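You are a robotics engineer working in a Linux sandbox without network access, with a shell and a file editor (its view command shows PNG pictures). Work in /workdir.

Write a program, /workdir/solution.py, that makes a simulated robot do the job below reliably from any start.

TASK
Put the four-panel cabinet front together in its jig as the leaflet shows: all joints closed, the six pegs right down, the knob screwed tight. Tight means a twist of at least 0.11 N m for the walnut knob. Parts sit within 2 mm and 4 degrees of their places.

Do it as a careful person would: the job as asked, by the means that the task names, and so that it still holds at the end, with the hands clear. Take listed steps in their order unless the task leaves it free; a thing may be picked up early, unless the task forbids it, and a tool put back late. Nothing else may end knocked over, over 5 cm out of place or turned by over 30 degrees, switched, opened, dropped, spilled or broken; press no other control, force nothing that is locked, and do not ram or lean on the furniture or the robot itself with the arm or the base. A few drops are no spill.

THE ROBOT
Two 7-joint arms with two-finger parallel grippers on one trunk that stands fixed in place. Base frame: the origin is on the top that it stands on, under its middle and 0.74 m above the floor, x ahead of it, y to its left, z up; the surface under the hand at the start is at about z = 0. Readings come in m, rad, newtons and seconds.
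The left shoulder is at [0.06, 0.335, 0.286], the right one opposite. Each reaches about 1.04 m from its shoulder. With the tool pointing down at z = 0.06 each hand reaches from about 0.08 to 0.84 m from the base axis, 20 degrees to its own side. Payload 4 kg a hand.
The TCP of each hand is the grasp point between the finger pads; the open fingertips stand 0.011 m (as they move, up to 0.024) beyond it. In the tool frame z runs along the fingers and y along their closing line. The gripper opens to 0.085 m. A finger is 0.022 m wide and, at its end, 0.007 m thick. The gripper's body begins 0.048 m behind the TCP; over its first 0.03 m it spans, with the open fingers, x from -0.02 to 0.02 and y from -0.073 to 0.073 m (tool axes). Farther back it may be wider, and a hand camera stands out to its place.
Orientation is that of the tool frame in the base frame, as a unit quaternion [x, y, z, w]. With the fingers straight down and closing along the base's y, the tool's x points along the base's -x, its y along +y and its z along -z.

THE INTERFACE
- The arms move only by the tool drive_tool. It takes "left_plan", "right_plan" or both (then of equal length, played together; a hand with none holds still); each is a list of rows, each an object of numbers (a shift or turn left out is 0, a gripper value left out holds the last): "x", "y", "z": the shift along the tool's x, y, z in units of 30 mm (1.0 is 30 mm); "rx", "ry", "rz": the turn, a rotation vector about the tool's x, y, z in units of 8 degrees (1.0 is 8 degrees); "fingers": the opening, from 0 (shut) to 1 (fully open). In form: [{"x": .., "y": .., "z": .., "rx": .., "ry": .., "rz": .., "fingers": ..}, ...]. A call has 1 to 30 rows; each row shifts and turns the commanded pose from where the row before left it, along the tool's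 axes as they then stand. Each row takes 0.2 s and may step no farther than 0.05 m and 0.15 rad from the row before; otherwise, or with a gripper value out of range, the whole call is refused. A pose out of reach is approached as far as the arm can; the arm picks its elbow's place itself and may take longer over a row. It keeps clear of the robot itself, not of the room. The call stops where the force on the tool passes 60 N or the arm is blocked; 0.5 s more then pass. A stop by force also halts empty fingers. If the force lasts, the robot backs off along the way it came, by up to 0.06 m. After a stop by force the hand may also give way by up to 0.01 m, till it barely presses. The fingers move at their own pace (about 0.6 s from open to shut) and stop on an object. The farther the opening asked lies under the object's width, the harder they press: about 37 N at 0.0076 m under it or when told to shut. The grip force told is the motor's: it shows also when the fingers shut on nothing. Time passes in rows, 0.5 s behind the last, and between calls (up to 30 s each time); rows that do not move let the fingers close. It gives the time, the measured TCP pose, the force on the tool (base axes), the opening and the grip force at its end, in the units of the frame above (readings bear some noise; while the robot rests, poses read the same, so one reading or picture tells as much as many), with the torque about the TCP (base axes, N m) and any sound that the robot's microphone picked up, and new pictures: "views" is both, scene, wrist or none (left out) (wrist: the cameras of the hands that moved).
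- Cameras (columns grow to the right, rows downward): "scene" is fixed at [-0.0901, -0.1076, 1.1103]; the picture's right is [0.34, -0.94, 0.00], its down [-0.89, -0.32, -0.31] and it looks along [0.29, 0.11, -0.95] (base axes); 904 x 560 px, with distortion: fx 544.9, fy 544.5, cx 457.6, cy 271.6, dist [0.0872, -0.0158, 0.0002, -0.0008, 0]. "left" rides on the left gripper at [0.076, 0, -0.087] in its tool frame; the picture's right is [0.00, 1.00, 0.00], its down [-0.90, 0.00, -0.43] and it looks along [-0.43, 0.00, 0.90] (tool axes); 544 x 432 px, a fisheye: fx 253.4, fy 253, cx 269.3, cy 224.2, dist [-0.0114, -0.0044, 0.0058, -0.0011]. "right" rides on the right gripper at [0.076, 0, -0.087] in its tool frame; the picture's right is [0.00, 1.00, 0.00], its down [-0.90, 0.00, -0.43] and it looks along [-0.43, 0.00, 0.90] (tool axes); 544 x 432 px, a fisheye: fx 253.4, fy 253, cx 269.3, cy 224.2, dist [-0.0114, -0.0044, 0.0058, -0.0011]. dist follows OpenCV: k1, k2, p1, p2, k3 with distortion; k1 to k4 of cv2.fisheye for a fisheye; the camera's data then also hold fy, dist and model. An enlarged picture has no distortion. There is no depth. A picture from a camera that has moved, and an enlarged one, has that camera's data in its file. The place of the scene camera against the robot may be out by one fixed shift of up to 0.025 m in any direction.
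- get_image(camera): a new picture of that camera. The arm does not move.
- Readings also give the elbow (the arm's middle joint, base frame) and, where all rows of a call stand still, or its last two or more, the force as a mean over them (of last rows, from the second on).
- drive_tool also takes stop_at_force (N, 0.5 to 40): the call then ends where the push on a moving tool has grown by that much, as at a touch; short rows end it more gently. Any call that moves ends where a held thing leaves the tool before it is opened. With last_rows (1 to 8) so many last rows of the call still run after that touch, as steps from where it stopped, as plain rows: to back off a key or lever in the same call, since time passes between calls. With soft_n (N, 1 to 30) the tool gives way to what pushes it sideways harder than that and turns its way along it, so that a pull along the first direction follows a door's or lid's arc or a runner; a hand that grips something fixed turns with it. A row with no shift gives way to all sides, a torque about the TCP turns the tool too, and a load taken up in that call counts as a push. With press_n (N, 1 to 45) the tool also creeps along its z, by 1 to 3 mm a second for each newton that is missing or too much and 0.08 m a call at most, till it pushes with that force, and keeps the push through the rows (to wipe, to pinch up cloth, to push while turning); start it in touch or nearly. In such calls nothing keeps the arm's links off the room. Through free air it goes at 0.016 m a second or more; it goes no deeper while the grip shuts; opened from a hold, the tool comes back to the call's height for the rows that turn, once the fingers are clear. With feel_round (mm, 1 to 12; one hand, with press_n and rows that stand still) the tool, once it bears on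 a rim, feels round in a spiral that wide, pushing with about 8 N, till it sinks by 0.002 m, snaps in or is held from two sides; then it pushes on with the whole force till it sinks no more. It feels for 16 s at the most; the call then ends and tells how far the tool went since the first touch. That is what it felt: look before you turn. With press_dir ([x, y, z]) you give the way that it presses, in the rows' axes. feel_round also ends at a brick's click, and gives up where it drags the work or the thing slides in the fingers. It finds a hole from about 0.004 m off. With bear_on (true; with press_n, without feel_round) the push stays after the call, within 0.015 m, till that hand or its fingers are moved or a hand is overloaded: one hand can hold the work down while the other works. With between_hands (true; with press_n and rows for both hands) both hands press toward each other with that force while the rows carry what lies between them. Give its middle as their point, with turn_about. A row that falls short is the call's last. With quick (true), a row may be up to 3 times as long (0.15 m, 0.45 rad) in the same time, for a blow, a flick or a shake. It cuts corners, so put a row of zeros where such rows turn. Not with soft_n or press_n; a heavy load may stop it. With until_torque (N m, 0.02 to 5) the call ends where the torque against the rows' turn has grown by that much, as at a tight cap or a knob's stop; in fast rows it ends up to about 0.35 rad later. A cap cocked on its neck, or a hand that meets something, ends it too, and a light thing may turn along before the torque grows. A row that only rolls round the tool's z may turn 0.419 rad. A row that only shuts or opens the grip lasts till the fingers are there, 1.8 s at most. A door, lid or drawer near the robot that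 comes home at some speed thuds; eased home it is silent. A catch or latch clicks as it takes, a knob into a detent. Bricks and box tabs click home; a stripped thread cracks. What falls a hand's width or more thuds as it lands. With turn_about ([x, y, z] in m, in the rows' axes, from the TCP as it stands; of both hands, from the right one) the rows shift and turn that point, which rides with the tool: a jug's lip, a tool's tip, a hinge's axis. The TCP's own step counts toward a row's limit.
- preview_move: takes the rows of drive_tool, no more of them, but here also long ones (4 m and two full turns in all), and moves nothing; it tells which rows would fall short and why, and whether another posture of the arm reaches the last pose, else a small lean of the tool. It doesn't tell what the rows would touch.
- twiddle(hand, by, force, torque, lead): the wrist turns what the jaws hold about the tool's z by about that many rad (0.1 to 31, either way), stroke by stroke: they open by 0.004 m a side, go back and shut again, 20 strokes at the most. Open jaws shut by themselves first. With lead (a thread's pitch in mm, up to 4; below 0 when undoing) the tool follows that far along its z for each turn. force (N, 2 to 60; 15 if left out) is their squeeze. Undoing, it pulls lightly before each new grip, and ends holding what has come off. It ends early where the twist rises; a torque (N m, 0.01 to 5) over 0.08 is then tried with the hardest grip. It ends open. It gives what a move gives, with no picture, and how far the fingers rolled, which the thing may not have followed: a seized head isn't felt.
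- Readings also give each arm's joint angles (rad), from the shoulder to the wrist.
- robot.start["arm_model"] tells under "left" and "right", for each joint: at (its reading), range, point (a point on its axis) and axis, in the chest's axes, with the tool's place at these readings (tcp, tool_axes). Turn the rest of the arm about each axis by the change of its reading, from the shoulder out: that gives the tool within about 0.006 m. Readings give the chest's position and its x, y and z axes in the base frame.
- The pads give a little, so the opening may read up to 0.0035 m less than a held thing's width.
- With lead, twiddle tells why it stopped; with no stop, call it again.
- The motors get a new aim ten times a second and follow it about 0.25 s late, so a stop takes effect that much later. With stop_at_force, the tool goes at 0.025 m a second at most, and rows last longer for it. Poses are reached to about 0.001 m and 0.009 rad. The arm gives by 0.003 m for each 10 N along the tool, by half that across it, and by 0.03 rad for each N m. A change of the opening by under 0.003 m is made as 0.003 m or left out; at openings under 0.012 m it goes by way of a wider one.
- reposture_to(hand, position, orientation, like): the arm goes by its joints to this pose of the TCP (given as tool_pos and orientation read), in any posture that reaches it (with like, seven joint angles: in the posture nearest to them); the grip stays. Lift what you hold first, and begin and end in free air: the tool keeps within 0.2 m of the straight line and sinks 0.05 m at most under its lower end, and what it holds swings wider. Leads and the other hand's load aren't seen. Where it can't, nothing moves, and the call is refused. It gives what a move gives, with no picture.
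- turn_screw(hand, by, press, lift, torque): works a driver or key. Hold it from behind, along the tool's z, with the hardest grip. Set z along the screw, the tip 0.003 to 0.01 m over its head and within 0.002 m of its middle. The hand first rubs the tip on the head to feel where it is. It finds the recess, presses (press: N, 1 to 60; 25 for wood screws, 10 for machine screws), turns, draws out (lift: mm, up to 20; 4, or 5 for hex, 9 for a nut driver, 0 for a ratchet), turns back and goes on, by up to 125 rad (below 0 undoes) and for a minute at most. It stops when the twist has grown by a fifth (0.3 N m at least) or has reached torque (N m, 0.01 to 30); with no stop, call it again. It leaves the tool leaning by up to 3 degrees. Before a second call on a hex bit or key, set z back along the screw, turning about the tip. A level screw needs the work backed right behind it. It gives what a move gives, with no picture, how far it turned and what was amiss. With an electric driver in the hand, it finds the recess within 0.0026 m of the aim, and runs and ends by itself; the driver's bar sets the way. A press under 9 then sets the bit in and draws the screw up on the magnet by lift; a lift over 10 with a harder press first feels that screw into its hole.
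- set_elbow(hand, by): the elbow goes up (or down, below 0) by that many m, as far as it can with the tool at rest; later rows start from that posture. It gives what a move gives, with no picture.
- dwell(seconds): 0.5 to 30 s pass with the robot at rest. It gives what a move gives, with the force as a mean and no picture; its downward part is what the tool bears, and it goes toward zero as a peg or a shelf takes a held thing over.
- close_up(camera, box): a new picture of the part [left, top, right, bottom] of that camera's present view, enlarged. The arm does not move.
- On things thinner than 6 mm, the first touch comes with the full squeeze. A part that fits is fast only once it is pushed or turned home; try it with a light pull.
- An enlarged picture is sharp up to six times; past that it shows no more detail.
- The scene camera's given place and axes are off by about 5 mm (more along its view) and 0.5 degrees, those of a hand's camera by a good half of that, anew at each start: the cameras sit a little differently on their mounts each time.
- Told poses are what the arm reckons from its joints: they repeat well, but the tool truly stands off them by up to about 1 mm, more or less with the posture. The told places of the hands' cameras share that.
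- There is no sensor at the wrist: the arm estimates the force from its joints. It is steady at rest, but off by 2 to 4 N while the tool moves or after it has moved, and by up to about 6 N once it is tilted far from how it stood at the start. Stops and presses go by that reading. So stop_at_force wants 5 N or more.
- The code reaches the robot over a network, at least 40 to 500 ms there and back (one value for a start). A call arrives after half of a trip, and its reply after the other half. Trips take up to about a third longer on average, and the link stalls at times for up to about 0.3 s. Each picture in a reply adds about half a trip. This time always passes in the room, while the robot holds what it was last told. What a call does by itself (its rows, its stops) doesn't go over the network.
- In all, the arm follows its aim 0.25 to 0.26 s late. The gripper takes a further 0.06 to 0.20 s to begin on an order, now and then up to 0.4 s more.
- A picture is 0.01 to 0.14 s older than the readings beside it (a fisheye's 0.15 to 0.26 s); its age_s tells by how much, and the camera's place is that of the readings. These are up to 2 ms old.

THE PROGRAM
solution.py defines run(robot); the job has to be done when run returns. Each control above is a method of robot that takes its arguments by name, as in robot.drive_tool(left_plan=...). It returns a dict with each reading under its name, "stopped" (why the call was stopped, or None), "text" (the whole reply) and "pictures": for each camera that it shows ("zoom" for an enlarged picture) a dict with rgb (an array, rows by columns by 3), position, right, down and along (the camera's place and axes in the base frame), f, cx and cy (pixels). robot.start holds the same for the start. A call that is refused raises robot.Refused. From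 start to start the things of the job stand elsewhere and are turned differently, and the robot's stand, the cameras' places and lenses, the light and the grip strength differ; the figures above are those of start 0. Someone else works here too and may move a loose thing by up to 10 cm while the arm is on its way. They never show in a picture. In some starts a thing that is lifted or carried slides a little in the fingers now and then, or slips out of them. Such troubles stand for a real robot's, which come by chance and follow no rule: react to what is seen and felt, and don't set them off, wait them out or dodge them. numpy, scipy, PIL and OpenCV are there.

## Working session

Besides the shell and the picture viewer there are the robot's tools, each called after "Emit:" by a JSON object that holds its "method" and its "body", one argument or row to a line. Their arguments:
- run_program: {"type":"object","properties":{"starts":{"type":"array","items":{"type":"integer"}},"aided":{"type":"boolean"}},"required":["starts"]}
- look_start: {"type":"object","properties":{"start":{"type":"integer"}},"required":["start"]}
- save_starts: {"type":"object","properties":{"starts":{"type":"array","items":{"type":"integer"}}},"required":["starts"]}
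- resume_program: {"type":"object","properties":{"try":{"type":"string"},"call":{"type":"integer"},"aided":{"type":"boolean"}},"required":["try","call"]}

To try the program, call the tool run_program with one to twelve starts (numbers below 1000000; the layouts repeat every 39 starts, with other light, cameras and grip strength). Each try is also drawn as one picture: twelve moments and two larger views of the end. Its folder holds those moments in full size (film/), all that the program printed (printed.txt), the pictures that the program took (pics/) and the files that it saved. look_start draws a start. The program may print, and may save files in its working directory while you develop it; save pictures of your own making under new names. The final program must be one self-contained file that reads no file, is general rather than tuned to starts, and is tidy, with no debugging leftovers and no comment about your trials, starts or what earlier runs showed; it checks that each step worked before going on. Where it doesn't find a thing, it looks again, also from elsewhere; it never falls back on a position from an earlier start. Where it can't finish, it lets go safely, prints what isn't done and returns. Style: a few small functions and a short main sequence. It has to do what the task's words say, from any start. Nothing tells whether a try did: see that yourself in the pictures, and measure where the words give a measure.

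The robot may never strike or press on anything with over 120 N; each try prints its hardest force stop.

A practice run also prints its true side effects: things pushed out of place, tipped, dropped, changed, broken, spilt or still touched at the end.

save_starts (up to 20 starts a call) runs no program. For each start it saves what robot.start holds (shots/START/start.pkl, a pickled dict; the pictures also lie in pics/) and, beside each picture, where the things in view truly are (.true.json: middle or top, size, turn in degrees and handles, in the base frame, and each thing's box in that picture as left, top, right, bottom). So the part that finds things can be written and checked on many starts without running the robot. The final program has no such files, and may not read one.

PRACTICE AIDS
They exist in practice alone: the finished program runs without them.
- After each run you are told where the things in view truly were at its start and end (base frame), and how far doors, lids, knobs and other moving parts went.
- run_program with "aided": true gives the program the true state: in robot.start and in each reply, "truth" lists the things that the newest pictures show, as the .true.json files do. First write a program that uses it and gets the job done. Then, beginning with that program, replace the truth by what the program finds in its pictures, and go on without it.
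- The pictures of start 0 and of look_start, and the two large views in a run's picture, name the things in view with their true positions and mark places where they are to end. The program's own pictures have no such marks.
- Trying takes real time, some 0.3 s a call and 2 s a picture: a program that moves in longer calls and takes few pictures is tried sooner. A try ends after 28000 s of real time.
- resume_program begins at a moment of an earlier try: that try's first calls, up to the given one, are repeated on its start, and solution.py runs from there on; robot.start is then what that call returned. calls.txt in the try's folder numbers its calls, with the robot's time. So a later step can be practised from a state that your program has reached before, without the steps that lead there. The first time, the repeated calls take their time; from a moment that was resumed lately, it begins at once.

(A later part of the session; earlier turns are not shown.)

```bash
cd /workdir && cat src/g_assemble.py src/h_fasten.py src/z_main.py; cat mk.sh dev_log.py; cat tmp/t92.py
```

```text
# ---------------------------------------------------------------- the frame and its panels

@dataclass
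class Seat:
    """A part's lane in the jig, and its stages along the jig's x."""
    name: str
    y: float
    yaw: float
    entry: float  # where it is set down
    release: float  # as far as the fingers can slide it
    push: float  # where the push aims
    home: float

    def frame(self, jig, x, aside=0., turn=0.):
        return jig @ pose(x, self.y + aside, BOARD, self.yaw + turn)


# Parts that have a stop are pushed towards a point beyond it. Muntins and outer panels float in their grooves.
SEATS = [Seat('plain stile', 0, 90, 70, 92, 126, 110),
         Seat('middle rail', 0, 0, 12, 51, 57, 41),
         Seat('end rail', 114, 180, 12, 51, 57, 41), Seat('end rail', -114, 0, 12, 51, 57, 41),
         Seat('panel', 57, 90, -65, 48, 89, 73), Seat('panel', -57, 90, -65, 48, 89, 73),
         Seat('muntin', 57, 90, -50, 14, 41.5, 41), Seat('muntin', -57, 90, -50, 14, 41.5, 41),
         Seat('panel', 57, 90, -65, -16, 8.5, 9), Seat('panel', -57, 90, -65, -16, 8.5, 9),
         Seat('knob stile', 0, -90, -60, -50, -12, -28)]

# Parts that fill their gaps go in askew, as (x, aside, turn): one corner first, then along that side of the gap
# until the other corner is in as well. A panel first eases the middle rail aside with its inner corner.
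ASKEW = {'plain stile': ((78, -3, 0), (85.5, -3, -2.5), (85.5, 3, -2.5), (91, 2.5, 0)),
         'muntin': ((-30, 0, 0), (-28, -2, -4), (-22.5, -2, -4), (-22.5, 3, -4), (-17.5, 2, -1)),
         'panel': ((-66, 2, 6), (-60, 2, 6), (-60, -5, 6), (-66, -2, 3),
                   (-66, -2, -6), (-60, -2, -6), (-60, 5, -6), (-55, 1, 0))}


def entries(bench, seat):
    """The frames in which a part may be set down before its lane; an end rail keeps off the side block there."""
    aside = -5 * np.sign(seat.y) * (seat.name == 'end rail')
    turns = (0, 180) if seat.name in ('middle rail', 'panel', 'muntin') else (0,)
    return [seat.frame(bench.jig.frame, seat.entry, aside, turn) for turn in turns]


def way_in(seat, jig):
    """The frames that a held part goes through into the mouth of its lane."""
    stations, out = ((seat.entry + 3, 0, 0), *ASKEW.get(seat.name, ())), np.sign(seat.y) or 1
    return [seat.frame(jig, x, aside * out, turn * out) for x, aside, turn in stations]


def progress(bench, part):
    """The jig's x of a part that was set down before its lane; minus infinity if it was not, or is out of the lane."""
    seat = part.seat
    for turn in range(0 if seat is None else len(entries(bench, seat)) if part.name else 2):
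        frame = pose(*part.frame[:2, 3], BOARD, yaw_of(part.frame) + 180 * turn)
        in_jig = inv(bench.jig.frame) @ frame
        (x, y), askew = in_jig[:2, 3], wrapped(yaw_of(in_jig) - seat.yaw)
        if abs(y - seat.y) < 12 and seat.entry - 20 < x < seat.home + 5 and abs(askew) < 10:
            part.frame = frame
            return x
    return -np.inf


def advance(hold, seat, goal, force):
    """Moves the hand along the lane towards the x of goal; what sticks early is worked from side to side."""
    arm = hold.arm

    def reached():
        return (inv(arm.jig) @ arm.measured @ inv(hold.grip))[0, 3]

    def feel(*stations):
        return arm.feel(*(seat.frame(arm.jig, *station) @ hold.grip for station in stations), force=force, step=3)

    if not feel((goal, 0)) and reached() < min(goal, seat.home) - 5:
        print('WIGGLE at', reached())  # dev
        feel(*((reached() + ahead, aside) for ahead, aside in ((2, 0), (3, -3.5), (4, 3.5), (5, 0))), (goal, 0))
    return reached()


def slide_in(bench, part, seat):
    """Grips the part that lies before its lane and slides it in as far as the fingers have room; returns the arm."""
    floats = part.kind not in HOLES
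    frames = [part.frame, *way_in(seat, bench.jig.frame), seat.frame(bench.jig.frame, min(seat.release, seat.home))]
    hold = plan_work(bench, part, grips(part, alongs=(0,) * floats), frames)
    arm = hold.arm
    hover(bench, part, hold, frames)
    check_place(bench, arm, part)
    take(part, hold)
    if arm.feel(*(frame @ hold.grip for frame in way_in(seat, arm.jig)), force=15, step=3):
        if floats:
            # Only when it lies loose on the board is its tongue level with the grooves.
            arm.set_fingers(arm.opening + 4)
        advance(hold, seat, seat.release, 16)
    reached = arm.measured @ inv(hold.grip)
    part.frame = pose(*reached[:2, 3], BOARD, yaw_of(reached))
    let_go(arm, hold.opening)
    print('SLID', seat.name, (inv(arm.jig) @ reached)[:3, 3])  # dev
    if progress(bench, part) < min(seat.release, seat.home) - 5:
        raise Trouble(f'the {seat.name} caught on its way in')
    return arm


def push_home(bench, part, seat):
    """Pushes the part along its lane with shut fingers; returns the arm."""
    back = part.extent()[int(part.kind != 'rail')] + (11.5 if part.kind in ('panel', 'rail') else 12.3)
    pushes = [(abs(tilt) / 12, inv(pose(yaw=seat.yaw)) @ pose(-back) @ grip_pose(0, 0, 3.5, yaw, tilt), 0)
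              for yaw in (90, -90) for tilt in TILTS[:5]]
    start = progress(bench, part) - 8
    frames = [seat.frame(bench.jig.frame, x) for x in (start, seat.home)]
    hold = plan_work(bench, part, pushes, frames)
    arm = hold.arm
    hover(bench, part, hold, frames)
    part.frame = seat.frame(arm.jig, start)
    come_down(part, hold)
    reached = advance(hold, seat, seat.push, 20)
    print('PUSH', seat.name, 'reached', round(reached - seat.home, 2))  # dev
    part.frame = seat.frame(arm.jig, min(reached, seat.home))
    back_off = seat.frame(arm.jig, reached - 4) @ hold.grip
    arm.drive(straight(arm.aim, back_off, pose(z=26) @ back_off, pose(35) @ approach(back_off)[0]), 0, 0, 0, 85)
    return arm


def short_of_home(bench, arm, part, seat):
    """How far a picture shows the rear edge of a part in its lane to be short of home."""
    view = look(bench, arm, part.corners())
    edges = np.c_[outline(part.kind), np.ones(len(outline(part.kind)))]
    along = carry(inv(arm.jig) @ part.frame, edges[:, :3])[:, 0]
    edges = edges[(along < along.min() + 1) & (edges[:, 3:5] @ part.frame[0, :2] < -.9)]
    edges = edges[view.sees(carry(part.frame, edges[:, :3]))]
    frames = np.array([pose(x) @ part.frame for x in np.arange(-6, 6, .1)])
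    scores = contrasts(view, frames, edges, .6).mean(1)
    print('REAR', seat.name, round(scores.max(), 1), round(carry(inv(arm.jig), frames[np.argmax(scores), :3, 3])[0] - seat.home, 2), len(edges))  # dev
    if not scores.max() > 2:
        raise Lost(part, 'is not in its lane')
    part.frame = frames[np.argmax(scores)]
    return seat.home - carry(inv(arm.jig), part.frame[:3, 3])[0]


def close_up_joints(bench, part, seat):
    if short_of_home(bench, push_home(bench, part, seat), part, seat) > 3.5:
        raise Trouble(f'the {seat.name} did not go home')


def lead_in(bench, peg, short):
    """Leads the front by a peg in between the corner blocks; takes and returns how far it is short of home."""
    seat, hole = SEATS[0], pose(*HOLES['stile'][1][:2], PEG_FOOT - BOARD)
    stations = (seat.home - short, 0), (68, -3), (88, -3), (88, 3), (100, 2)
    frames = [seat.frame(bench.jig.frame, *station) @ hole for station in stations]
    peg.frame = frames[0]
    hold = plan_work(bench, peg, grips(peg, TILTS[:3]), frames)
    arm = hold.arm
    hover(bench, peg, hold, frames)
    check_place(bench, arm, peg)
    take(peg, hold)
    arm.feel(*(seat.frame(arm.jig, *station) @ hole @ hold.grip for station in stations[1:]), force=25, step=3)
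    reached = (inv(arm.jig) @ arm.measured @ inv(hole @ hold.grip))[0, 3]
    peg.frame = seat.frame(arm.jig, seat.home) @ hole
    let_go(arm, hold.opening)
    return seat.home - reached


def push_front(bench):
    """Pushes the whole front up against the fence; if it lies far back, it would catch unless it is led in first."""
    stile, seat, hole = bench.named('knob stile'), SEATS[-1], carry(bench.named('plain stile').frame, HOLES['stile'][1])
    short = seat.home - progress(bench, stile)
    for peg in bench.parts:
        if short > 9 and peg.kind == 'peg' and peg.fitted and norm(peg.frame[:3, 3] - hole) < 70:
            stile.frame = seat.frame(bench.jig.frame, seat.home - lead_in(bench, peg, short))
    close_up_joints(bench, stile, seat)


def front_has_moved(bench):
    """Looks whether the knob stile, and the front with it, has been drawn back along the jig."""
    stile, seat, jig = bench.named('knob stile'), SEATS[-1], bench.jig.frame
    before = stile.frame
    relocate(bench, stile)
    x = carry(inv(jig), stile.frame[:3, 3])[0]
    print('FRONT', x)  # dev
    moved = seat.entry - 20 < x < seat.home - 6
    stile.name, stile.frame = seat.name, seat.frame(jig, x) if moved else before
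    return moved


def install(bench, seat):
    """Fetches a part for the seat, unless one is already on its way there, and works it home."""
    identify(bench)
    part = handiest(bench, bench.loose(seat.name), entries(bench, seat))
    if progress(bench, part) == -np.inf:
        shift(bench, part, *plan_fetch(bench, part, entries(bench, seat)))
        part.seat = seat
    arm = slide_in(bench, part, seat) if progress(bench, part) < min(seat.release, seat.home) - 5 else None
    if not (arm and part.kind == 'rail' and short_of_home(bench, arm, part, seat) < 1.5):
        close_up_joints(bench, part, seat)
    if part.kind != 'stile':
        part.frame = seat.frame(bench.jig.frame, seat.home)  # the next parts take it along the rest of the way
    part.fitted = True


# ---------------------------------------------------------------- the pegs and the knob

def upright(part, place):
    """Frames that stand a round part at a place, turned any way; for a fallen peg, on either end."""
    ends = [pose(0, 0, 21, 0, tilt) @ pose(z=-4) for tilt in (90, -90)] if part.kind == 'fallen peg' else [pose()]
    return [pose(*place, yaw) @ end for yaw in range(0, 360, 30) for end in ends]


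def on_stud(bench, part):
    return part.kind == 'knob' and norm((part.frame[:3, 3] - carry(bench.named('knob stile').frame, STUD))[:2]) < 6


def bring_over(bench, part, place, foot, find, tilts):
    """Fetches a round part and holds it over the hole or stud that find sees near the place; returns (hold, goal)."""
    hold, goal = plan_fetch(bench, part, upright(part, (*place[:2], foot)), tilts)
    bring(bench, part, hold, goal)
    with carrying(bench, part, hold):
        found, clearness = find(look(bench, hold.arm, around(place, 14)), place)
        print('FOUND', found - place, clearness)  # dev
        if clearness < .3:
            raise Lost(bench.named('knob stile'), 'and the rest of the front are not where they were')
    return hold, pose(*(found - place)[:2]) @ goal


def lower_onto(hold, goal, force):
    """Lowers the held part towards the goal until it touches; returns how far above the goal it has stayed."""
    down = goal @ hold.grip
    go(hold.arm, pose(z=26) @ down)
    hold.arm.feel(pose(z=-1) @ down, force=force, step=1.5)
    print('LOWERED', hold.arm.measured[2, 3] - down[2, 3])  # dev
    return hold.arm.measured[2, 3] - down[2, 3]


def press_down(bench, part, force):
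    """Presses on a round part's top with shut fingers; returns how far that stands above where it should."""
    hold = plan_work(bench, part, touches(part, part.extent()[2] + 18), [part.frame])
    arm, down = hold.arm, pose(z=-18) @ part.frame @ hold.grip
    hover(bench, part, hold, [part.frame])
    look(bench, arm, around(part.corners(), 25))  # dev
    come_down(part, hold)
    arm.feel(pose(z=-14) @ down, force=force, step=2)
    height = arm.measured[2, 3] - down[2, 3]
    print('TOP', part.kind, height)  # dev
    let_go(arm, 0)
    if height < -4:
        raise Lost(part, 'does not stand in its place')
    return height


def set_peg(bench, peg, hole):
    """Sets the peg into the hole, trying all round if it lands on the rim. False, and put back, if it sinks nowhere."""
    if peg.kind == 'fallen peg' and not lies_free(bench, peg):
        lay_aside(bench, peg, free_spots(bench, peg))  # a peg that lies aslant would stand aslant in the fingers
    tilts = (45, -45) if peg.kind == 'fallen peg' else TILTS[:5]
    hold, goal = bring_over(bench, peg, hole, PEG_FOOT, find_hole, tilts)
    with carrying(bench, peg, hold):
        for offset in (0, 0), (3, 0), (-3, 0), (0, 3), (0, -3):
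            if lower_onto(hold, pose(*offset) @ goal, 12) < 8:
                break
        else:
            set_aside(bench, peg, hold)
            return False
    peg.kind, peg.name, peg.frame = 'peg', 'set peg', pose(*(goal @ pose(z=4))[:2, 3], PEG_FOOT)
    let_go(hold.arm, hold.opening)
    return True


def drive_peg(bench):
    """Sets a peg into the next open hole, unless one already stands in a hole, and presses it right down."""
    hole, pegs = bench.open_holes()[0], bench.loose(*PEGS)
    peg = min(pegs, key=lambda peg: (not peg.name, not peg.doubts, norm(peg.frame[:3, 3] - hole)))
    if not (peg.name or set_peg(bench, peg, hole)) or press_down(bench, peg, 15) > 3:
        push_front(bench)
        raise Trouble('a peg did not go right down')
    peg.fitted = True


def screw_knob(bench):
    """Sets the knob on its stud, screws it on until the twist has risen well past tight, and feels that it is down."""
    knob, stud = bench.named('knob'), carry(bench.named('knob stile').frame, STUD)
    if on_stud(bench, knob):
        knob.frame = pose(*stud)
        hold = plan_work(bench, knob, grips(knob, TILTS[:1]), [knob.frame])
        hover(bench, knob, hold, [knob.frame])
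        take(knob, hold)
    else:
        hold, goal = bring_over(bench, knob, stud, stud[2], find_stud, TILTS[:1])
        with carrying(bench, knob, hold):
            lower_onto(hold, goal, 6)
        knob.frame = goal
    arm = hold.arm
    for _ in range(5):
        arm.order('twiddle', hand=arm.name, by=22, force=20, torque=.18, lead=1)
        arm.aim, stop = arm.measured, arm.reply['stopped'] or ''
        print('KNOB height', (arm.measured - knob.frame @ hold.grip)[2, 3], stop)  # dev
        look(bench, arm, around(stud, 25))  # dev
        if stop:
            break
    let_go(arm, hold.opening)
    if press_down(bench, knob, 12) > 3 or 'rose to the torque' not in stop:
        raise Trouble('the knob is not tight')
    knob.fitted = True


# ---------------------------------------------------------------- the job

def look_round(bench):
    """Finds all the parts, and how the hands' cameras sit."""
    views = []
    for arm in bench.arms[::-1]:
        views += survey(bench, arm)
        calibrate(bench, arm)
    for view in views:
        view.camera = view.tool @ view.arm.mount
    counts = {'stile': 2, 'rail': 3, 'muntin': 2, 'panel': 4, 'rack': 1, 'knob': 1}
    bench.parts = [Part(kind) for kind, count in counts.items() for _ in range(count)]
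    if not find_parts(bench, views, bench.parts):
        views += [view for arm in bench.arms for view in survey(bench, arm, 50)]
        if not find_parts(bench, views, bench.parts, .4):
            raise Trouble('not all the parts are to be found')
    bench.parts += [Part('peg', bench.named('rack').frame) for _ in range(6)]
    find_pegs(bench)


def clear_hands(bench):
    """Lets go of whatever a hand still holds, lowering it first until it rests, and takes the hands up."""
    for arm in bench.arms:
        if 3 < arm.opening < 60 and arm.reply[arm.name + '_grasp_force'] > 5:
            arm.feel(pose(z=30 - arm.aim[2, 3]) @ arm.aim)
        if arm.opening < 80 or arm.aim[2, 3] < 85:
            let_go(arm, arm.opening + 10)


def persist(bench, step, *details):
    """Does a step; where it goes wrong, lets go, seeks what is lost and starts over."""
    lost = None
    for arm in bench.arms:
        arm.mishaps.clear()
    for tries_left in reversed(range(12)):
        try:
            if lost:
                recover(bench, lost)
            return step(bench, *details)
        except Trouble as trouble:
            clear_hands(bench)
            if not tries_left:
                raise
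            print(f'{trouble}; trying again')
            lost = trouble.part if isinstance(trouble, Lost) else None


def assemble(bench):
    for seat in SEATS:
        persist(bench, install, seat)
    while bench.loose(*PEGS):
        persist(bench, drive_peg)
    persist(bench, screw_knob)
    persist(bench, push_front)
    for arm in bench.arms:
        persist(bench, park, arm)


def run(robot):
    bench = Bench(robot, [Arm(robot, name) for name in ('left', 'right')])
    try:
        views = [View(bench, arm, robot.start['pictures'][arm.name]) for arm in bench.arms]
        bench.jig = find_jig(bench, views)
        bench.leaflet = find_leaflet(bench, views)
        persist(bench, look_round)
        assemble(bench)
        print('The cabinet front is together.')
    except Trouble as trouble:
        left = [part.name or part.kind for part in bench.parts if not part.fitted and part.kind != 'rack']
        print(f'Not done, because {trouble}. Not fitted: {", ".join(left) or "nothing"}.')
#!/bin/bash
# mk.sh [dev files...]; with none, the final program
cd /workdir
if [ $# = 0 ]; then cat src/*.py | grep -v '  # dev$' > solution.py; else cat src/*.py "$@" > solution.py; fi
python3 -m py_compile solution.py && wc -l solution.py; date


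# ================= DEV ONLY =================
import pickle, time, traceback, inspect, copy
np.set_printoptions(precision=2, suppress=True, linewidth=220)
DEV = dict(calls=0, truth=None, views=0, clock=0)
class Proxy:
    def __init__(s, r): s.r = r; s.start = r.start; s.Refused = r.Refused; DEV['truth'] = r.start.get('truth')
    def __getattr__(s, n):
        f = getattr(s.r, n)
        def g(**k):
            DEV['calls'] += 1
            r = f(**k)
            if r.get('pictures'): DEV['truth'] = r.get('truth')
            DEV['clock'] = r.get('clock', DEV['clock'])
            if n in ('twiddle',) or 'feel_round' in k: print('   TEXT', DEV['clock'], ' | '.join(l for l in r['text'].split('\n') if not l.startswith(('left_', 'right_', 'chest', 'clock')))[:500])
            elif n == 'drive_tool' and ('short' in r.get('text', '') or 'reach' in r.get('text', '')): print('   SHORT', ' | '.join(l for l in r['text'].split('\n') if not l.startswith(('left_', 'right_', 'chest', 'clock')))[:400])
            elif 'sound' in r or 'heard' in r.get('text', ''): print('   SOUND', r.get('sound'), r['text'][:200].replace('\n', ' | '))
            return r
        return g
_view_init, _drive, _reposture, _measure, _persist, _run = View.__init__, Arm.drive, Arm.reposture, measure, persist, run
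def _vi(self, bench, arm, picture):
    _view_init(self, bench, arm, picture)
    self.tag = '/'.join(f.function for f in inspect.stack()[1:8] if f.function[0] not in '<_')
    self.n = DEV['views']; DEV['views'] += 1; self.truth = DEV['truth']
    rec = dict(arm=arm.name, tint=arm.tint, armjig=arm.jig, picture=picture, tool=self.tool, camera=self.camera, opening=self.opening, blockers=self.blockers, tag=self.tag, truth=self.truth, leaflet=bench.leaflet,
               clock=DEV['clock'], jig=None if bench.jig is None else bench.jig.frame.copy(), parts=[(p.kind[:], p.name, None if p.frame is None else p.frame.copy(), p.fitted) for p in bench.parts])
    with open('views.pkl', 'ab') as f: pickle.dump(rec, f)
    print(f'  VIEW {self.n} call {DEV["calls"]} {self.tag}')
View.__init__ = _vi
def _dr(self, poses, *opening, **k):
    lim = self.limits; self.limits = lim + [-1, 1]
    pred = self.follow(self.joints, poses); self.limits = lim
    ok = _drive(self, poses, *opening, **k)
    sh, tu = between(poses[-1], self.measured)
    who = [f.function for f in inspect.stack()[1:5] if f.function != "_dr2"]
    print(f"  {DEV['calls']:4d} {self.reply['clock']:6.1f} {self.name[0]} {who[0][:9]:9s} {who[1][:9]:9s} n{len(poses):2d} to {poses[-1][:3, 3].round(1)} err {poses[-1][:3, :3] @ sh} {(poses[-1][:3, :3] @ tu * 1000).round()} dq {np.abs(pred[-1] - self.joints).max() if pred else -1:.2f} w {self.opening:.1f} F {self.force.round(1)} {(self.reply['stopped'] or '')[:60]}")
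    return ok
Arm.drive = _dr
_sf = Arm.set_fingers
def _sfl(self, opening):
    _sf(self, opening)
    sh, tu = between(self.aim, self.measured)
    print(f"  {DEV['calls']:4d} {self.reply['clock']:6.1f} {self.name[0]} fingers {opening:.1f} err {self.aim[:3, :3] @ sh} w {self.opening:.1f} F {self.force.round(1)} {(self.reply['stopped'] or '')[:60]}")
Arm.set_fingers = _sfl
def _rp(self, joints, *a):
    q0 = self.joints
    ok = _reposture(self, joints, *a)
    print(f"  {DEV['calls']:4d} {self.reply['clock']:6.1f} {self.name[0]} REPOSTURE {q0} -> {joints} got {self.joints} {self.reply['stopped'] or ''}")
    return ok
Arm.reposture = _rp
def true_of(view, part):
    things = view.truth['things'] if isinstance(view.truth, dict) else view.truth or []
    c = [t for t in things if part.kind.split()[-1] in t['name'].split()[-1] or part.kind == 'muntin' and 'muntin' in t['name']]
    return min(c, key=lambda t: norm(np.multiply(t['centre'][:2], 1000) - part.frame[:2, 3])) if c else None
def measure(bench, view, part, *a, **k):
    b = part.frame
    r = _measure(bench, view, part, *a, **k)
    t = true_of(view, part)
    e = '' if t is None else f"| {t['name']} off {part.frame[:2, 3] - np.multiply(t['centre'][:2], 1000)} {wrapped(yaw_of(part.frame) - t['yaw'] - 90 * (part.kind == 'rail')):.1f} z {t['foot_top_z']} tilt {t['tilt']}"
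    j = inv(bench.jig.frame) @ part.frame
    print(f'  MEASURE v{view.n} {part.kind} {part.name} {r} moved {part.frame[:2, 3] - b[:2, 3]} {wrapped(yaw_of(part.frame) - yaw_of(b)):.1f} jig {j[:2, 3]} {yaw_of(j):.1f} {e}')
    return r
_soh = short_of_home
def short_of_home(bench, arm, part, seat):
    r = _soh(bench, arm, part, seat)
    import types
    t = true_of(types.SimpleNamespace(truth=DEV['truth']), part)
    if t: print('   TRUE', t['name'], t['centre'], t['yaw'], 'x-home', round(t['centre'][0] * 1000 - 311.7 - seat.home, 1))
    return r
def dump(bench, name):
    st = dict(arms=[{k: v for k, v in a.__dict__.items() if k not in ('robot', 'reply')} for a in bench.arms], jig=bench.jig.frame, leaflet=bench.leaflet,
              parts=[dict(p.__dict__, seat=None, kind=p.kind[:]) for p in bench.parts], calls=DEV['calls'], lens={a.name: {k: (v if k != 'rgb' else v.shape) for k, v in bench.robot.start['pictures'][a.name].items()} for a in bench.arms})
    pickle.dump(st, open(f'state_{DEV["calls"]}.pkl', 'wb'))
def persist(bench, step, *place):
    print(f'STEP {step.__name__} call {DEV["calls"]} clock {DEV["clock"]}', *[f'{p.name} {p.y}' for p in place if isinstance(p, Seat)])
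    dump(bench, step.__name__)
    return _persist(bench, step, *place)
def run(robot):
    try:
        _run(Proxy(robot))
    except Exception:
        print(traceback.format_exc())
    print('END clock', DEV['clock'], 'calls', DEV['calls'], 'cpu', time.process_time())
    print(' ' * 2500)
import sys,time;sys.path.insert(0,'tmp')
exec(open('tmp/t9.py').read().split("if __name__")[0])
robot,b=setup(23)
P=[p for p in b.parts if p.kind=='panel']; p=P[0]
b.parts=[q for q in b.parts if q is p or q.kind in('rack','peg','knob') or q.name=='knob stile']
for a in b.arms: park(b,a)
cases=[(135,-352,73)]+[(cx+r*np.cos(np.radians(a)),cy+r*np.sin(np.radians(a)),a+90) for cx,cy,r in((60,-335,75),(60,335,75),(0,0,76)) for a in(-70,-35,0,35,70)]
for x,y,yaw in cases:
    p.frame=pose(x,y,0,yaw);t=time.process_time();r=plan_shove(b,p)
    print(round(x),round(y),yaw,r and (r[0].arm.name,r[1][:2,3].round(),r[0].grip[:3,2].round(2)),round(time.process_time()-t,1))
```

```bash
cd /workdir && cat src/c_view.py src/d_find.py src/e_measure.py
```

```text
# ---------------------------------------------------------------- pictures

MOUNT = pose(76.2, 0, -87, tilt=-25.47) @ pose(yaw=90)


def grid(frame, x, y, z, step):
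    """Points of a flat patch in a frame; rows run along its x and columns along its y."""
    xs, ys = (np.arange(low, high + step / 2, step) for low, high in (x, y))
    return carry(frame, np.stack(np.broadcast_arrays(xs[:, None], ys, float(z)), axis=-1))


def square(frame, reach, step, z=0.):
    """A grid that reaches equally far to all sides."""
    return grid(frame, (-reach, reach), (-reach, reach), z, step)


def around(points, margin):
    """The corners of a level square round each of the points."""
    return np.reshape(points, (-1, 1, 3)) + square(pose(), margin, 2 * margin).reshape(-1, 3)


def project(lens, points):
    """The pixels of points given in the camera's frame."""
    off_axis = np.maximum(norm(points[..., :2], axis=-1, keepdims=True), 1e-9)
    angle = np.arctan2(off_axis, points[..., 2:])
    if lens.get('model') == 'fisheye':
        radius = angle * np.polyval([*lens['dist'][::-1], 1], angle ** 2)
    else:
        radius = np.tan(np.minimum(angle, 1.5))
    return points[..., :2] / off_axis * radius * [lens['f'], lens.get('fy', lens['f'])] + [lens['cx'], lens['cy']]


def crossed(eye, points, boxes):
    """Which of the sight lines from the eye to the points pass through one of the boxes."""
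    hit = np.zeros(points.shape[:-1], bool)
    for frame, half in boxes:
        start = carry(inv(frame), eye)
        rays = carry(inv(frame), points) - start + 1e-9
        near, far = (-half * np.sign(rays) - start) / rays, (half * np.sign(rays) - start) / rays
        hit |= np.maximum(near.max(-1), 0) < np.minimum(far.min(-1), 1)
    return hit


def in_sight(tool, points, opening, blockers):
    """Which points the camera of a hand at this pose sees, past its own fingers and the blocking balls."""
    rays = carry(inv(tool), points) - MOUNT[:3, 3]
    ranges = norm(rays, axis=-1, keepdims=True)
    _, down, along = np.moveaxis(rays / ranges @ MOUNT[:3, :3], -1, 0)
    seen = (along > .48) & (down > -.73)
    tip = finger_reach(opening) + 3
    for x, last, inner in (14, tip, 3), (-12, tip, 3), (20, -10, 22), (20, -31, 50):
        share = (x - MOUNT[0, 3]) / np.minimum(rays[..., 0], -1e-6)
        y, z = np.abs(rays[..., 1] * share) - opening / 2, MOUNT[2, 3] + rays[..., 2] * share
        seen &= ~((share < 1) & (z < last) & (y > -inner) & (y < 26 - z / 2))
    middles = carry(inv(tool), blockers[:, :3]) - MOUNT[:3, 3]
    along = rays / ranges @ middles.T
    near = np.sum(middles ** 2, axis=1) - along ** 2 < (blockers[:, 3] + 4) ** 2
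    return seen & ~np.any(near & (along > 0) & (along < ranges), axis=-1)


class View:
    """A hand camera's picture with the pose that it was taken from."""

    def __init__(self, bench, arm, picture):
        other = bench.other(arm)
        balls = np.vstack([arm.column, arm.balls(arm.joints)[:6], other.column, other.balls(other.joints)])
        self.arm, self.picture, self.opening, self.blockers = arm, picture, arm.opening, balls[balls[:, 3] > 10]
        self.tool, self.camera = arm.measured, arm.measured @ arm.mount

    def pixels(self, points):
        return project(self.picture, carry(inv(self.camera), points))

    def rgb(self, points):
        """Red, green and blue at a two-dimensional array of points."""
        image, pixels = self.picture['rgb'].astype(np.float32), self.pixels(points).astype(np.float32)
        return np.moveaxis(cv2.remap(image, pixels, None, cv2.INTER_LINEAR) if points.size else points, -1, 0)

    def colours(self, points):
        """Brightness, warmth and greenness, on a logarithmic scale so that shade leaves the last two alone."""
        red, green, blue = np.log(self.rgb(points) + 6)
        return np.array([(red + green + blue) / 3, red - blue, green - (red + blue) / 2])

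    def sees(self, points):
        pixels = self.pixels(points)
        inside = np.all((pixels > 1) & (pixels < np.array(self.picture['rgb'].shape[1::-1]) - 2), axis=-1)
        return inside & in_sight(self.tool, points, self.opening, self.blockers)


def look(bench, arm, points=None, margin=16.):
    """A new picture: enlarged to the points and a margin round them, or without either the whole view."""
    if points is None or margin is None:
        return View(bench, arm, bench.robot.get_image(camera=arm.name)['pictures'][arm.name])
    lens = bench.robot.start['pictures'][arm.name]
    pixels = project(lens, carry(inv(arm.measured @ arm.mount), around(points, margin))).reshape(-1, 2)
    size = np.array(lens['rgb'].shape[1::-1])
    low = np.clip(pixels.min(0), 0, size - 40).astype(int)
    high = np.clip(pixels.max(0), low + 40, size).astype(int)
    reply = bench.robot.close_up(camera=arm.name, box=[*low.tolist(), *high.tolist()])
    return View(bench, arm, reply['pictures']['zoom'])


def camera_at(eye, yaw, tilt=0.):
    """The tool pose that puts the hand's camera at the place eye."""
    return pose(*eye, yaw, tilt) @ DOWN @ pose(*-MOUNT[:3, 3])


def look_at(bench, points, eyes, margin=16.):
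    """A picture of the points from the first of the places eyes that a camera can get to and see them from, or None."""
    blockers = np.vstack([arm.column for arm in bench.arms])
    for eye in eyes:
        open_view = ~crossed(np.array(eye), points + [0, 0, 25], bench.room()[1:])
        choices = [(arm, camera_at(eye, yaw)) for arm in bench.arms for yaw in range(0, 360, 30)]
        for arm, tool in sorted(choices, key=lambda choice: awkwardness(bench, *choice)):
            if np.mean(open_view & in_sight(tool, points, 85, blockers)) > .8 and reachable(bench, arm, tool):
                with contextlib.suppress(NoWay):
                    travel(bench, arm, tool)
                    return look(bench, arm, points, margin)
    return None


# ---------------------------------------------------------------- finding things on the bench

MAP_X, MAP_Y, MAP_STEP = (-30, 750), (-840, 750), 3.
MATERIAL = {'jig': 'dark', 'rack': 'dark', 'stile': 'pine', 'rail': 'pine', 'muntin': 'pine',
            'panel': 'walnut', 'knob': 'walnut'}
DRAWINGS = [(46, -129, 30, 42), (50, 22, 26, 40), (42, 135, 30, 34), *((130, y, 20, 34) for y in (148, 46, -54, -153))]


def soft(value, width):
    return np.clip(value / width, -1, 1)


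def material_maps(bench, views, height=17.):
    """For each material a map of the bench: 1 where it lies, -1 where it does not, 0 where nothing was seen."""
    points, total, weights = grid(pose(), MAP_X, MAP_Y, height, MAP_STEP), 0, 1e-30
    for view in views:
        eye, seen = view.camera[:3, 3], view.sees(points)
        if bench.jig:
            seen &= ~crossed(eye, points, bench.room()[1:]) & (carry(inv(bench.jig.frame), points)[..., 1] < 595)
        colours, ranges, glare = view.colours(points), norm(points - eye, axis=-1), view.rgb(points).max(0) > 243
        usable = colours[:, seen & ~glare]
        top = np.median(usable[:, usable[0] > np.percentile(usable[0], 70) - .4], axis=1)
        weight = seen * np.where(glare, .03, 1) * (eye[2] / ranges) ** 6 / ranges ** 2
        total, weights, view.arm.tint = total + weight * (colours - top[:, None, None]), weights + weight, top[1]
    bright, warm, green = (cv2.GaussianBlur(layer, (0, 0), .6) for layer in total / weights)
    wood = soft(warm - .11 + np.clip(bright + .05, 0, .2) / 5, .04)  # bright light bleaches it
    walnut = soft(-green - .015 - (bright + .1) / 30, .015)
    maps = {'pine': np.minimum(wood, -walnut), 'walnut': np.minimum(wood, walnut),
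            'dark': soft(2 * np.maximum(warm - .1, 0) - np.minimum(warm, 0) - bright - 1, .2)}
    return {name: (layer * (weights > 1e-20)).astype(np.float32) for name, layer in maps.items()}


def footprint(kind, points, margin=0.):
    """Which points, given in a part's frame, lie in its outline from above."""
    x, y = points[..., 0], points[..., 1]
    if kind == 'knob':
        return np.hypot(x, y) < 14 + margin
    return np.any([(x > a - margin) & (x < b + margin) & (y > c - margin) & (y < d + margin)
                   for (a, b), (c, d), _ in SHAPES[kind]], axis=0)


def covered(part, margin=0.):
    return footprint(part.kind, grid(inv(part.frame), MAP_X, MAP_Y, 0, MAP_STEP), margin)


def best_match(layer, kind):
    """The place on a map that looks most like the outline of this kind of thing, and how much (1 at best)."""
    reach = MAP_STEP * ((np.hypot(*np.abs(SHAPES[kind]).max((0, 2))[:2]) + 12) // MAP_STEP)
    best = -1, None
    yaws = {'knob': [0], 'jig': range(-12, 13, 2), 'stile': range(0, 180, 2), 'rack': range(0, 180, 2)}
    for yaw in yaws.get(kind, range(0, 180, 4)):
        points = square(pose(yaw=-yaw), reach, MAP_STEP)
        inner, outer = footprint(kind, points), footprint(kind, points, 11) & ~footprint(kind, points, 2)
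        kernel = (inner / inner.sum() - outer / outer.sum()) / 2
        _, score, _, (column, row) = cv2.minMaxLoc(cv2.filter2D(layer, -1, kernel, borderType=cv2.BORDER_CONSTANT))
        if score > best[0]:
            best = score, pose(MAP_X[0] + row * MAP_STEP, MAP_Y[0] + column * MAP_STEP, 0, yaw)
    return best


def find_jig(bench, views):
    """Finds the jig roughly in the hands' first pictures, or else from farther back."""
    for arm in bench.arms + [None]:
        score, frame = best_match(material_maps(bench, views)['dark'], 'jig')
        if score > .5:
            return Part('jig', frame)
        if arm:
            arm.drive(straight(arm.aim, pose(-60, 0, 50) @ arm.aim))
            views.append(look(bench, arm))
    raise Trouble('the jig is not to be seen')


def find_leaflet(bench, views):
    """The plane of the leaflet that leans behind the jig, found by the warm colours of its drawings."""
    marks = grid(pose(), (0, 170), (-280, 280), 0, 7).reshape(-1, 3)
    drawn = np.any([np.all(np.abs(marks[:, :2] - (x, y)) < halves, axis=1) for x, y, *halves in DRAWINGS], axis=0)
    best = np.array([226., 0, 0])
    for steps in ([0], range(-200, 201, 10), [0]), (range(-24, 25, 8), (-8, 0, 8), range(-9, 10, 3)):
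        guesses = best + list(itertools.product(*steps))
        frames = [bench.jig.frame @ pose(x, y, 7, yaw, -60) for x, y, yaw in guesses]
        points, scores = np.array([carry(frame, marks) for frame in frames]), 0
        for view in views:
            warm = view.colours(points)[1]
            scores = scores + np.clip(warm - np.median(warm) - .06, 0, .15) * view.sees(points) @ (drawn - .5)
        best = guesses[np.argmax(scores)]
    return frames[np.argmax(scores)]


def ground(bench, part, place):
    """The height of what the part would lie on at this place: the bench, the jig or another part."""
    doubt = 1 if part.kind in PEGS else 5
    return max([0] + [frame[2, 3] + half[2] for frame, half in bench.things(part, PEGS)
                      if np.all(np.abs(carry(inv(frame), place))[:2] < half[:2] + doubt)])


def find_parts(bench, views, wanted, least=.55):
    """Seeks the wanted parts, then others that are plainly gone from their places. False if a wanted one is missing."""
    maps = material_maps(bench, views)
    others = [part for part in bench.parts if part.kind in MATERIAL and part not in wanted]
    sought = wanted + [part for part in others
                       if not part.fitted and maps[MATERIAL[part.kind]][covered(part)].mean() < -.2]
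    maps['dark'][covered(bench.jig, 5)] = -1
    for part in [part for part in others if part not in sought] + sought:
        if part in sought:
            score, frame = best_match(maps[MATERIAL[part.kind]], part.kind)
            if score > (least if part in wanted else .75):
                part.frame, part.name = pose(z=ground(bench, part, frame[:3, 3])) @ frame, ''
            elif part in wanted:
                return False
        for material in MATERIAL[part.kind], 'dark':
            maps[material][covered(part, 5)] = -.5 if part.fitted else -1
    return True


def looks(bench, arm, stations, points=None):
    """Pictures with the hand's camera at or over each of the stations (x, y, z, yaw) that it can get to."""
    for x, y, z, yaw in stations:
        tool = next((t for t in (camera_at((x, y, z + up), yaw) for up in (0, 60)) if reachable(bench, arm, t)), None)
        if tool is not None:
            travel(bench, arm, tool)
            yield look(bench, arm, points)


def survey(bench, arm, shift=0.):
    """Pictures of the arm's half of the bench."""
    y = bench.jig.frame[1, 3]
    stations = [(x + shift, y + arm.side * (out - shift), 370, 180) for x, out in ((600, 360), (350, 360), (290, 60))]
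    return list(looks(bench, arm, stations))


def screw_sightings(view, jig, reach=20):
    """The jig's screws that a picture shows, each as (number, its line of sight in the camera's frame)."""
    radii = norm(square(pose(), 6, .25), axis=-1)
    ring = cv2.GaussianBlur(((radii > 1.6) & (radii < 3.6)).astype(np.float32), (0, 0), 2)
    for number, screw in enumerate(SCREWS):
        points = square(jig @ pose(*screw), reach + 6, .25)
        scores = cv2.matchTemplate(view.rgb(points).mean(0), ring, cv2.TM_CCOEFF_NORMED)
        _, score, _, (column, row) = cv2.minMaxLoc(scores)
        patch = points[row:row + 49:24, column:column + 49:24]
        if score > .6 and view.sees(patch).all():
            yield number, carry(inv(view.camera), patch[1, 1])


def calibrate(bench, arm):
    """Finds how the hand's camera truly sits, and where the jig is, from the jig's screws seen from several sides."""
    jig, sightings = bench.jig.frame, []
    stations = [(10, -20, 290, 270), (30, -30, 220, 225), (90, -130, 300, 180), (0, 0, 200, 180),
                (90, 130, 300, 180), (30, 30, 220, 135), (10, 20, 290, 90)]
    stations = [(*carry(jig, (x, y * arm.side, z)), yaw * arm.side) for x, y, z, yaw in stations]
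    for view in looks(bench, arm, stations, carry(jig, SCREWS * [1.1, 1.05, 1])):
        sightings += [(view.tool, *sighting) for sighting in screw_sightings(view, jig)]
    if len(sightings) < 12:
        raise Trouble("the jig's screws are not to be seen")

    def misses(guess):
        mount, screws = arm.mount @ rigid(guess[:3], guess[3:6] / 100), carry(jig @ pose(*guess[6:]), SCREWS)
        seen = [(carry(inv(tool @ mount), screws[number]), line) for tool, number, line in sightings]
        off_line = [(point - line * point[2] / line[2])[:2] for point, line in seen]
        return np.r_[np.ravel(off_line), guess[:3] / 5, guess[3:6] * 2, guess[8] * 3]

    found = least_squares(misses, np.zeros(10), loss='soft_l1', f_scale=.3).x
    arm.mount = arm.mount @ rigid(found[:3], found[3:6] / 100)
    arm.jig = bench.jig.frame = jig @ pose(*found[6:])


# ---------------------------------------------------------------- measuring a part from close by

def circle(x, y, z, radius, sense):
    """Edge points round a circle, as rows of (x, y, z, normal x, normal y)."""
    angles = np.linspace(0, 2 * np.pi, 24, endpoint=False)
    return [(x + radius * c, y + radius * s, z, sense * c, sense * s) for c, s in zip(np.cos(angles), np.sin(angles))]


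def rim(x, y, z):
    """Edge points round a peg hole, with a last column that marks it as dark."""
    return np.array([(*edge, 1) for edge in circle(x, y, z, 4.5, -1)])


def outline(kind):
    """Edge points round a part's top faces, their normals pointing off the wood."""
    if kind in ROUND:
        return np.array(circle(0, 0, 25, 13.9, 1) if kind == 'knob' else circle(0, 0, 40, 4, 1))
    edges = []
    for (_, length), (_, width), (_, top) in SHAPES[kind]:
        for sign in (-1, 1):
            edges += [(x, sign * width, top, 0, sign) for x in np.linspace(2 - length, length - 2, 36)]
            edges += [(sign * length, y, top, sign, 0) for y in np.linspace(1.5 - width, width - 1.5, 14)]
    return np.array(edges)


def visible_edges(bench, view, part):
    """The edge points that stand free in the picture, with a last column: 1 if something dark lies behind them."""
    eye, edges = view.camera[:3, 3], outline(part.kind)
    beside = carry(part.frame, edges[:, :3] + np.c_[1.5 * edges[:, 3:], np.zeros(len(edges))])
    behind = eye + (beside - eye) * eye[2] / (eye[2] - beside[:, 2:])
    board, *blocks = bench.jig.boxes()
    parts = part.boxes() + bench.things(part, ('jig', 'rack', *PEGS))
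    if part.kind in ROUND:
        free = np.sum((carry(inv(part.frame), eye) - edges[:, :3])[:, :2] * edges[:, 3:], axis=1) < 5
    else:
        free = ~crossed(eye, behind, parts + blocks)
    dark = crossed(eye, behind, [board]) & (part.kind not in ROUND)
    edges = np.c_[edges, dark][free]
    if part.name or part.kind == 'rail':
        holes = np.reshape([rim(*hole) for hole in HOLES.get(part.kind, [])], (-1, 6))
        edges = np.vstack([edges, holes[~crossed(eye, carry(part.frame, holes[:, :3] + [0, 0, .5]), parts)]])
    points = carry(part.frame, edges[:, :3])
    glare = view.rgb(around(points, 2)).min((0, 2)) > 228
    return edges[view.sees(around(points, 3)).all(1) & ~crossed(eye, points, bench.room()[1:]) & ~glare]


def contrasts(view, frames, edges, gap, warmth=0.):
    """For each frame and edge point, how much more like wood the picture is just inside the edge than just outside."""
    steps = np.c_[gap * edges[:, 3:5], np.zeros(len(edges))]
    sides = []
    for points in (edges[:, :3] - steps, edges[:, :3] + steps):
        red, _, blue = view.rgb(points @ frames[:, :3, :3].transpose(0, 2, 1) + frames[:, None, :3, 3])
        sides.append(np.where(edges[:, 5], red / 3, np.clip(red - blue * np.exp(view.arm.tint + warmth), -5, 35)))
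    return sides[0] - sides[1]


def measure(bench, view, part, reach=12.):
    """Moves the part's frame to where the picture shows its edges. False, and no change, if they are not there."""
    before, warmth = part.frame, .3 * (part.kind in PEGS)
    for step, count in ((reach / 6, 6), (.7, 3), (.2, 4)):
        edges = visible_edges(bench, view, part)
        if len(edges) < 8:
            part.frame = before
            return False
        middle = edges[:, :2].mean(0)
        turns = np.arange(-3, 4) * np.degrees(step / np.ptp(edges[:, 0]) * 2) if np.ptp(edges[:, 0]) > 30 else [0]
        moves = np.array(list(itertools.product(*[np.arange(-count, count + 1) * step] * 2, turns)))
        frames = part.frame @ np.array([pose(*middle + (x, y), 0, yaw) for x, y, yaw in moves]) @ pose(*-middle)
        scores = contrasts(view, frames, edges, max(step, .5), warmth).mean(1) - norm(moves, axis=1) / step * .01
        part.frame = frames[np.argmax(scores)]
    clear = contrasts(view, part.frame[None], edges, 1.2, warmth)[0] > 6
    groups = np.abs(edges[:, 3]) > .7, np.abs(edges[:, 4]) > .7
    hollow = part.kind == 'peg' and view.colours(square(part.frame, 2, 1, 41))[1].mean() < view.arm.tint + .4
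    if clear.mean() > .55 and all(clear[group].mean() > .55 for group in groups if group.sum() > 5) and not hollow:
        return True
    part.frame = before
    return False


def find_hole(view, place, reach=4.):
    """Where the picture shows a peg hole near the place, and how clearly (about 1 if it is there)."""
    offsets = square(pose(), reach, .15).reshape(-1, 3)
    scores = contrasts(view, np.array([pose(*place + offset) for offset in offsets]), rim(0, 0, 0), .6).mean(1)
    return place + offsets[np.argmax(scores)], scores.max() / 45


def find_stud(view, place):
    """Where the picture shows the brass stud's foot near the place, and how clearly (about 1 if it is there)."""
    points = square(pose(*place), 8, .25, 4)
    warm = cv2.GaussianBlur(view.colours(points)[1], (0, 0), 2)
    warm -= np.median(warm)
    return points[warm >= warm.max() / 2].mean(0) - [0, 0, 4], warm.max()


def look_down_on(bench, part, margin=16.):
    """A picture of the part from above, or None."""
    eyes = [(x, y, z) for z in (260, 340) for y in (0, 80, -80) for x in (0, 60, -60)]
    return look_at(bench, part.corners(), carry(part.frame, eyes), margin)


def shows_groove(view, face):
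    """Whether a dark band runs along a face 20 mm wide, given as a frame on its edge."""
    bright = np.median(view.colours(grid(face, (-38, 38), (0, 20), 0, .5))[0], axis=0)
    print('BAND', bright[32:38].mean() - bright[19:27].mean())  # dev
    return bright[32:38].mean() - bright[19:27].mean() > .2


def stile_marks(bench, stile):
    """Turns the stile's frame so that y points to its holes' side, and tells how much its top shows of a brass stud."""
    view = look_down_on(bench, stile)
    if view is None or not measure(bench, view, stile):
        raise Lost(stile, 'is not where it was seen')
    sides = [stile.frame, stile.frame @ pose(yaw=180)]
    stile.frame = min(sides, key=lambda frame: sum(view.colours(square(frame @ pose(*hole), 2, .5))[0].mean()
                                                   for hole in HOLES['stile']))
    return find_stud(view, carry(stile.frame, STUD))[1]


def is_grooved(bench, rail, side):
    """Whether a dark band runs along that side face of a rail, or None if no camera can see it."""
    eyes = [(x, side * y, z) for y, z in ((170, 190), (210, 260), (130, 220)) for x in (0, 90, -90, 170, -170)]
    view = look_at(bench, rail.corners(), carry(rail.frame, eyes))
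    if view is None or not measure(bench, view, rail):
        return None
    return shows_groove(view, rail.frame @ rigid((0, 16 * side, 0), (np.pi / 2, 0, 0)))


def orange_patches(bench, peg, place, reach, margin):
    """The larger orange patches round a place, other pegs and the stud aside, as (points, where they are seen from)."""
    peg.kind, peg.frame = 'peg', pose(*place[:2], ground(bench, peg, place))
    view, points = look_down_on(bench, peg, margin), square(peg.frame, reach, 1., 4)
    if view is None:
        return []
    known = [part.frame @ pose(*STUD) if part.name == 'knob stile' else part.frame
             for part in bench.parts if part is not peg and (part.kind == 'peg' or part.name == 'knob stile')]
    eye, hiding = view.camera[:3, 3], bench.room()[1:] + [box(frame, (-8, 8), (-8, 8), (0, 46)) for frame in known]
    orange = cv2.GaussianBlur(view.colours(points)[1], (0, 0), 1.2) > view.arm.tint + .48
    _, labels = cv2.connectedComponents((orange & view.sees(points) & ~crossed(eye, points, hiding)).astype(np.uint8))
    areas = np.bincount(labels.ravel())[1:]
    print('PATCHES', reach, [(areas[n], points[labels == n + 1].mean(0)[:2].round()) for n in np.argsort(-areas)[:7]])  # dev
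    return [(points[labels == number + 1], eye) for number in np.argsort(-areas)[:7] if areas[number] >= 10]


def is_peg(bench, peg, patch, eye):
    """Whether an orange patch, seen from close by, has the size of a peg; if so the peg stands or lies there."""
    middle, (length, width), yaw = cv2.minAreaRect(patch[:, :2].astype(np.float32))
    print('RECT', middle, length, width, yaw)  # dev
    if len(patch) < 28 or min(length, width) > 14 or max(length, width) > 60:
        return False
    lies = max(length, width) > 33
    middle += (eye[:2] - middle) * (0 if lies else 17) / (eye[2] - patch[0, 2])
    frame = pose(*middle, 0, yaw + 90 * (width > length))
    halves = [[ground(bench, peg, carry(frame, (x * end * lies, 0, 0))) for x in (0, 9, 18)] for end in (1, -1)]
    peg.kind, peg.frame, peg.doubts = PEGS[lies], pose(z=min(map(max, halves))) @ frame, 2
    return True


def stands_in(bench, peg, hole):
    """Looks whether the peg has fallen straight into that hole: its top is there, and the dark of the hole is not."""
    peg.kind, peg.frame = 'peg', pose(*hole[:2], PEG_FOOT)
    view = look_down_on(bench, peg)
    return view and find_hole(view, hole)[1] < .7 and measure(bench, view, peg, 3)


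def find_stray_peg(bench, peg):
    """Looks into the holes near the peg's last place, then from there outwards at all that is orange."""
    last, tiles = peg.frame[:3, 3], grid(bench.jig.frame, (-130, 130), (-520, 520), 0, 260).reshape(-1, 3)
    near = [hole for hole in bench.open_holes() if norm(hole[:2] - last[:2]) < 50]
    if peg.doubts < 2 and any(stands_in(bench, peg, hole) for hole in near):
        peg.name = 'set peg'
        return
    for place in [last, *sorted(tiles, key=lambda tile: norm(tile - last))]:
        for rough, _ in orange_patches(bench, peg, place, 150, None):
            if any(is_peg(bench, peg, *sighting) for sighting in orange_patches(bench, peg, rough.mean(0), 45, 45)):
                return
    peg.frame = pose(*last)
    raise Lost(peg, 'is not to be found')


def find_pegs(bench):
    """Looks which of the rack's sockets hold a peg, and seeks the loose pegs that are not there."""
    rack = bench.named('rack')
    view = look_down_on(bench, rack, None)
    if view:
        find_parts(bench, [view], [rack])
        view = look(bench, view.arm, carry(rack.frame, [(-100, 0, 50), (100, 0, 50)]))
    sockets = [Part('peg', rack.frame @ pose(x, 0, 8)) for x in np.arange(-87.5, 88, 35)]
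    standing = [peg.frame for peg in sockets if view is None or measure(bench, view, peg)]
    for peg in sorted(bench.loose(*PEGS), key=lambda peg: norm(peg.frame[:3, 3] - rack.frame[:3, 3])):
        peg.name = ''
        if standing and peg.doubts != 2:
            peg.kind, peg.frame = 'peg', standing.pop()
        else:
            find_stray_peg(bench, peg)


def identify(bench):
    """Tells the stiles apart, and the rails, and which of their sides are grooved, in as few looks as it takes."""
    stiles = [part for part in bench.parts if part.kind == 'stile' and not part.name]
    for stile, _ in sorted(((stile, stile_marks(bench, stile)) for stile in stiles), key=lambda pair: pair[1]):
        stile.name = 'knob stile' if any(part.name == 'plain stile' for part in bench.parts) else 'plain stile'
    rails = [part for part in bench.parts if part.kind == 'rail']
    sides = {'middle rail': [(1, -1)], 'end rail': [(1,)], '': [(1, -1), (1,), (-1,)]}
    cases = [case for case in itertools.product(*(sides[rail.name] for rail in rails)) if sum(map(len, case)) == 4]
    unseen = []
    for (number, rail), side in itertools.product(enumerate(rails), (1, -1)):
        if len({side in case[number] for case in cases}) > 1:
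            grooved = is_grooved(bench, rail, side)
            cases = [case for case in cases if grooved in (None, side in case[number])]
            unseen += [rail] * (grooved is None)
    if len(cases) > 1:
        raise Lost(unseen[0], 'does not show its grooves')
    for rail, grooved in zip(rails, cases[0]):
        rail.name = 'end rail' if len(grooved) == 1 else 'middle rail'
        rail.frame = rail.frame @ pose(yaw=180 * (grooved[0] < 0))
```

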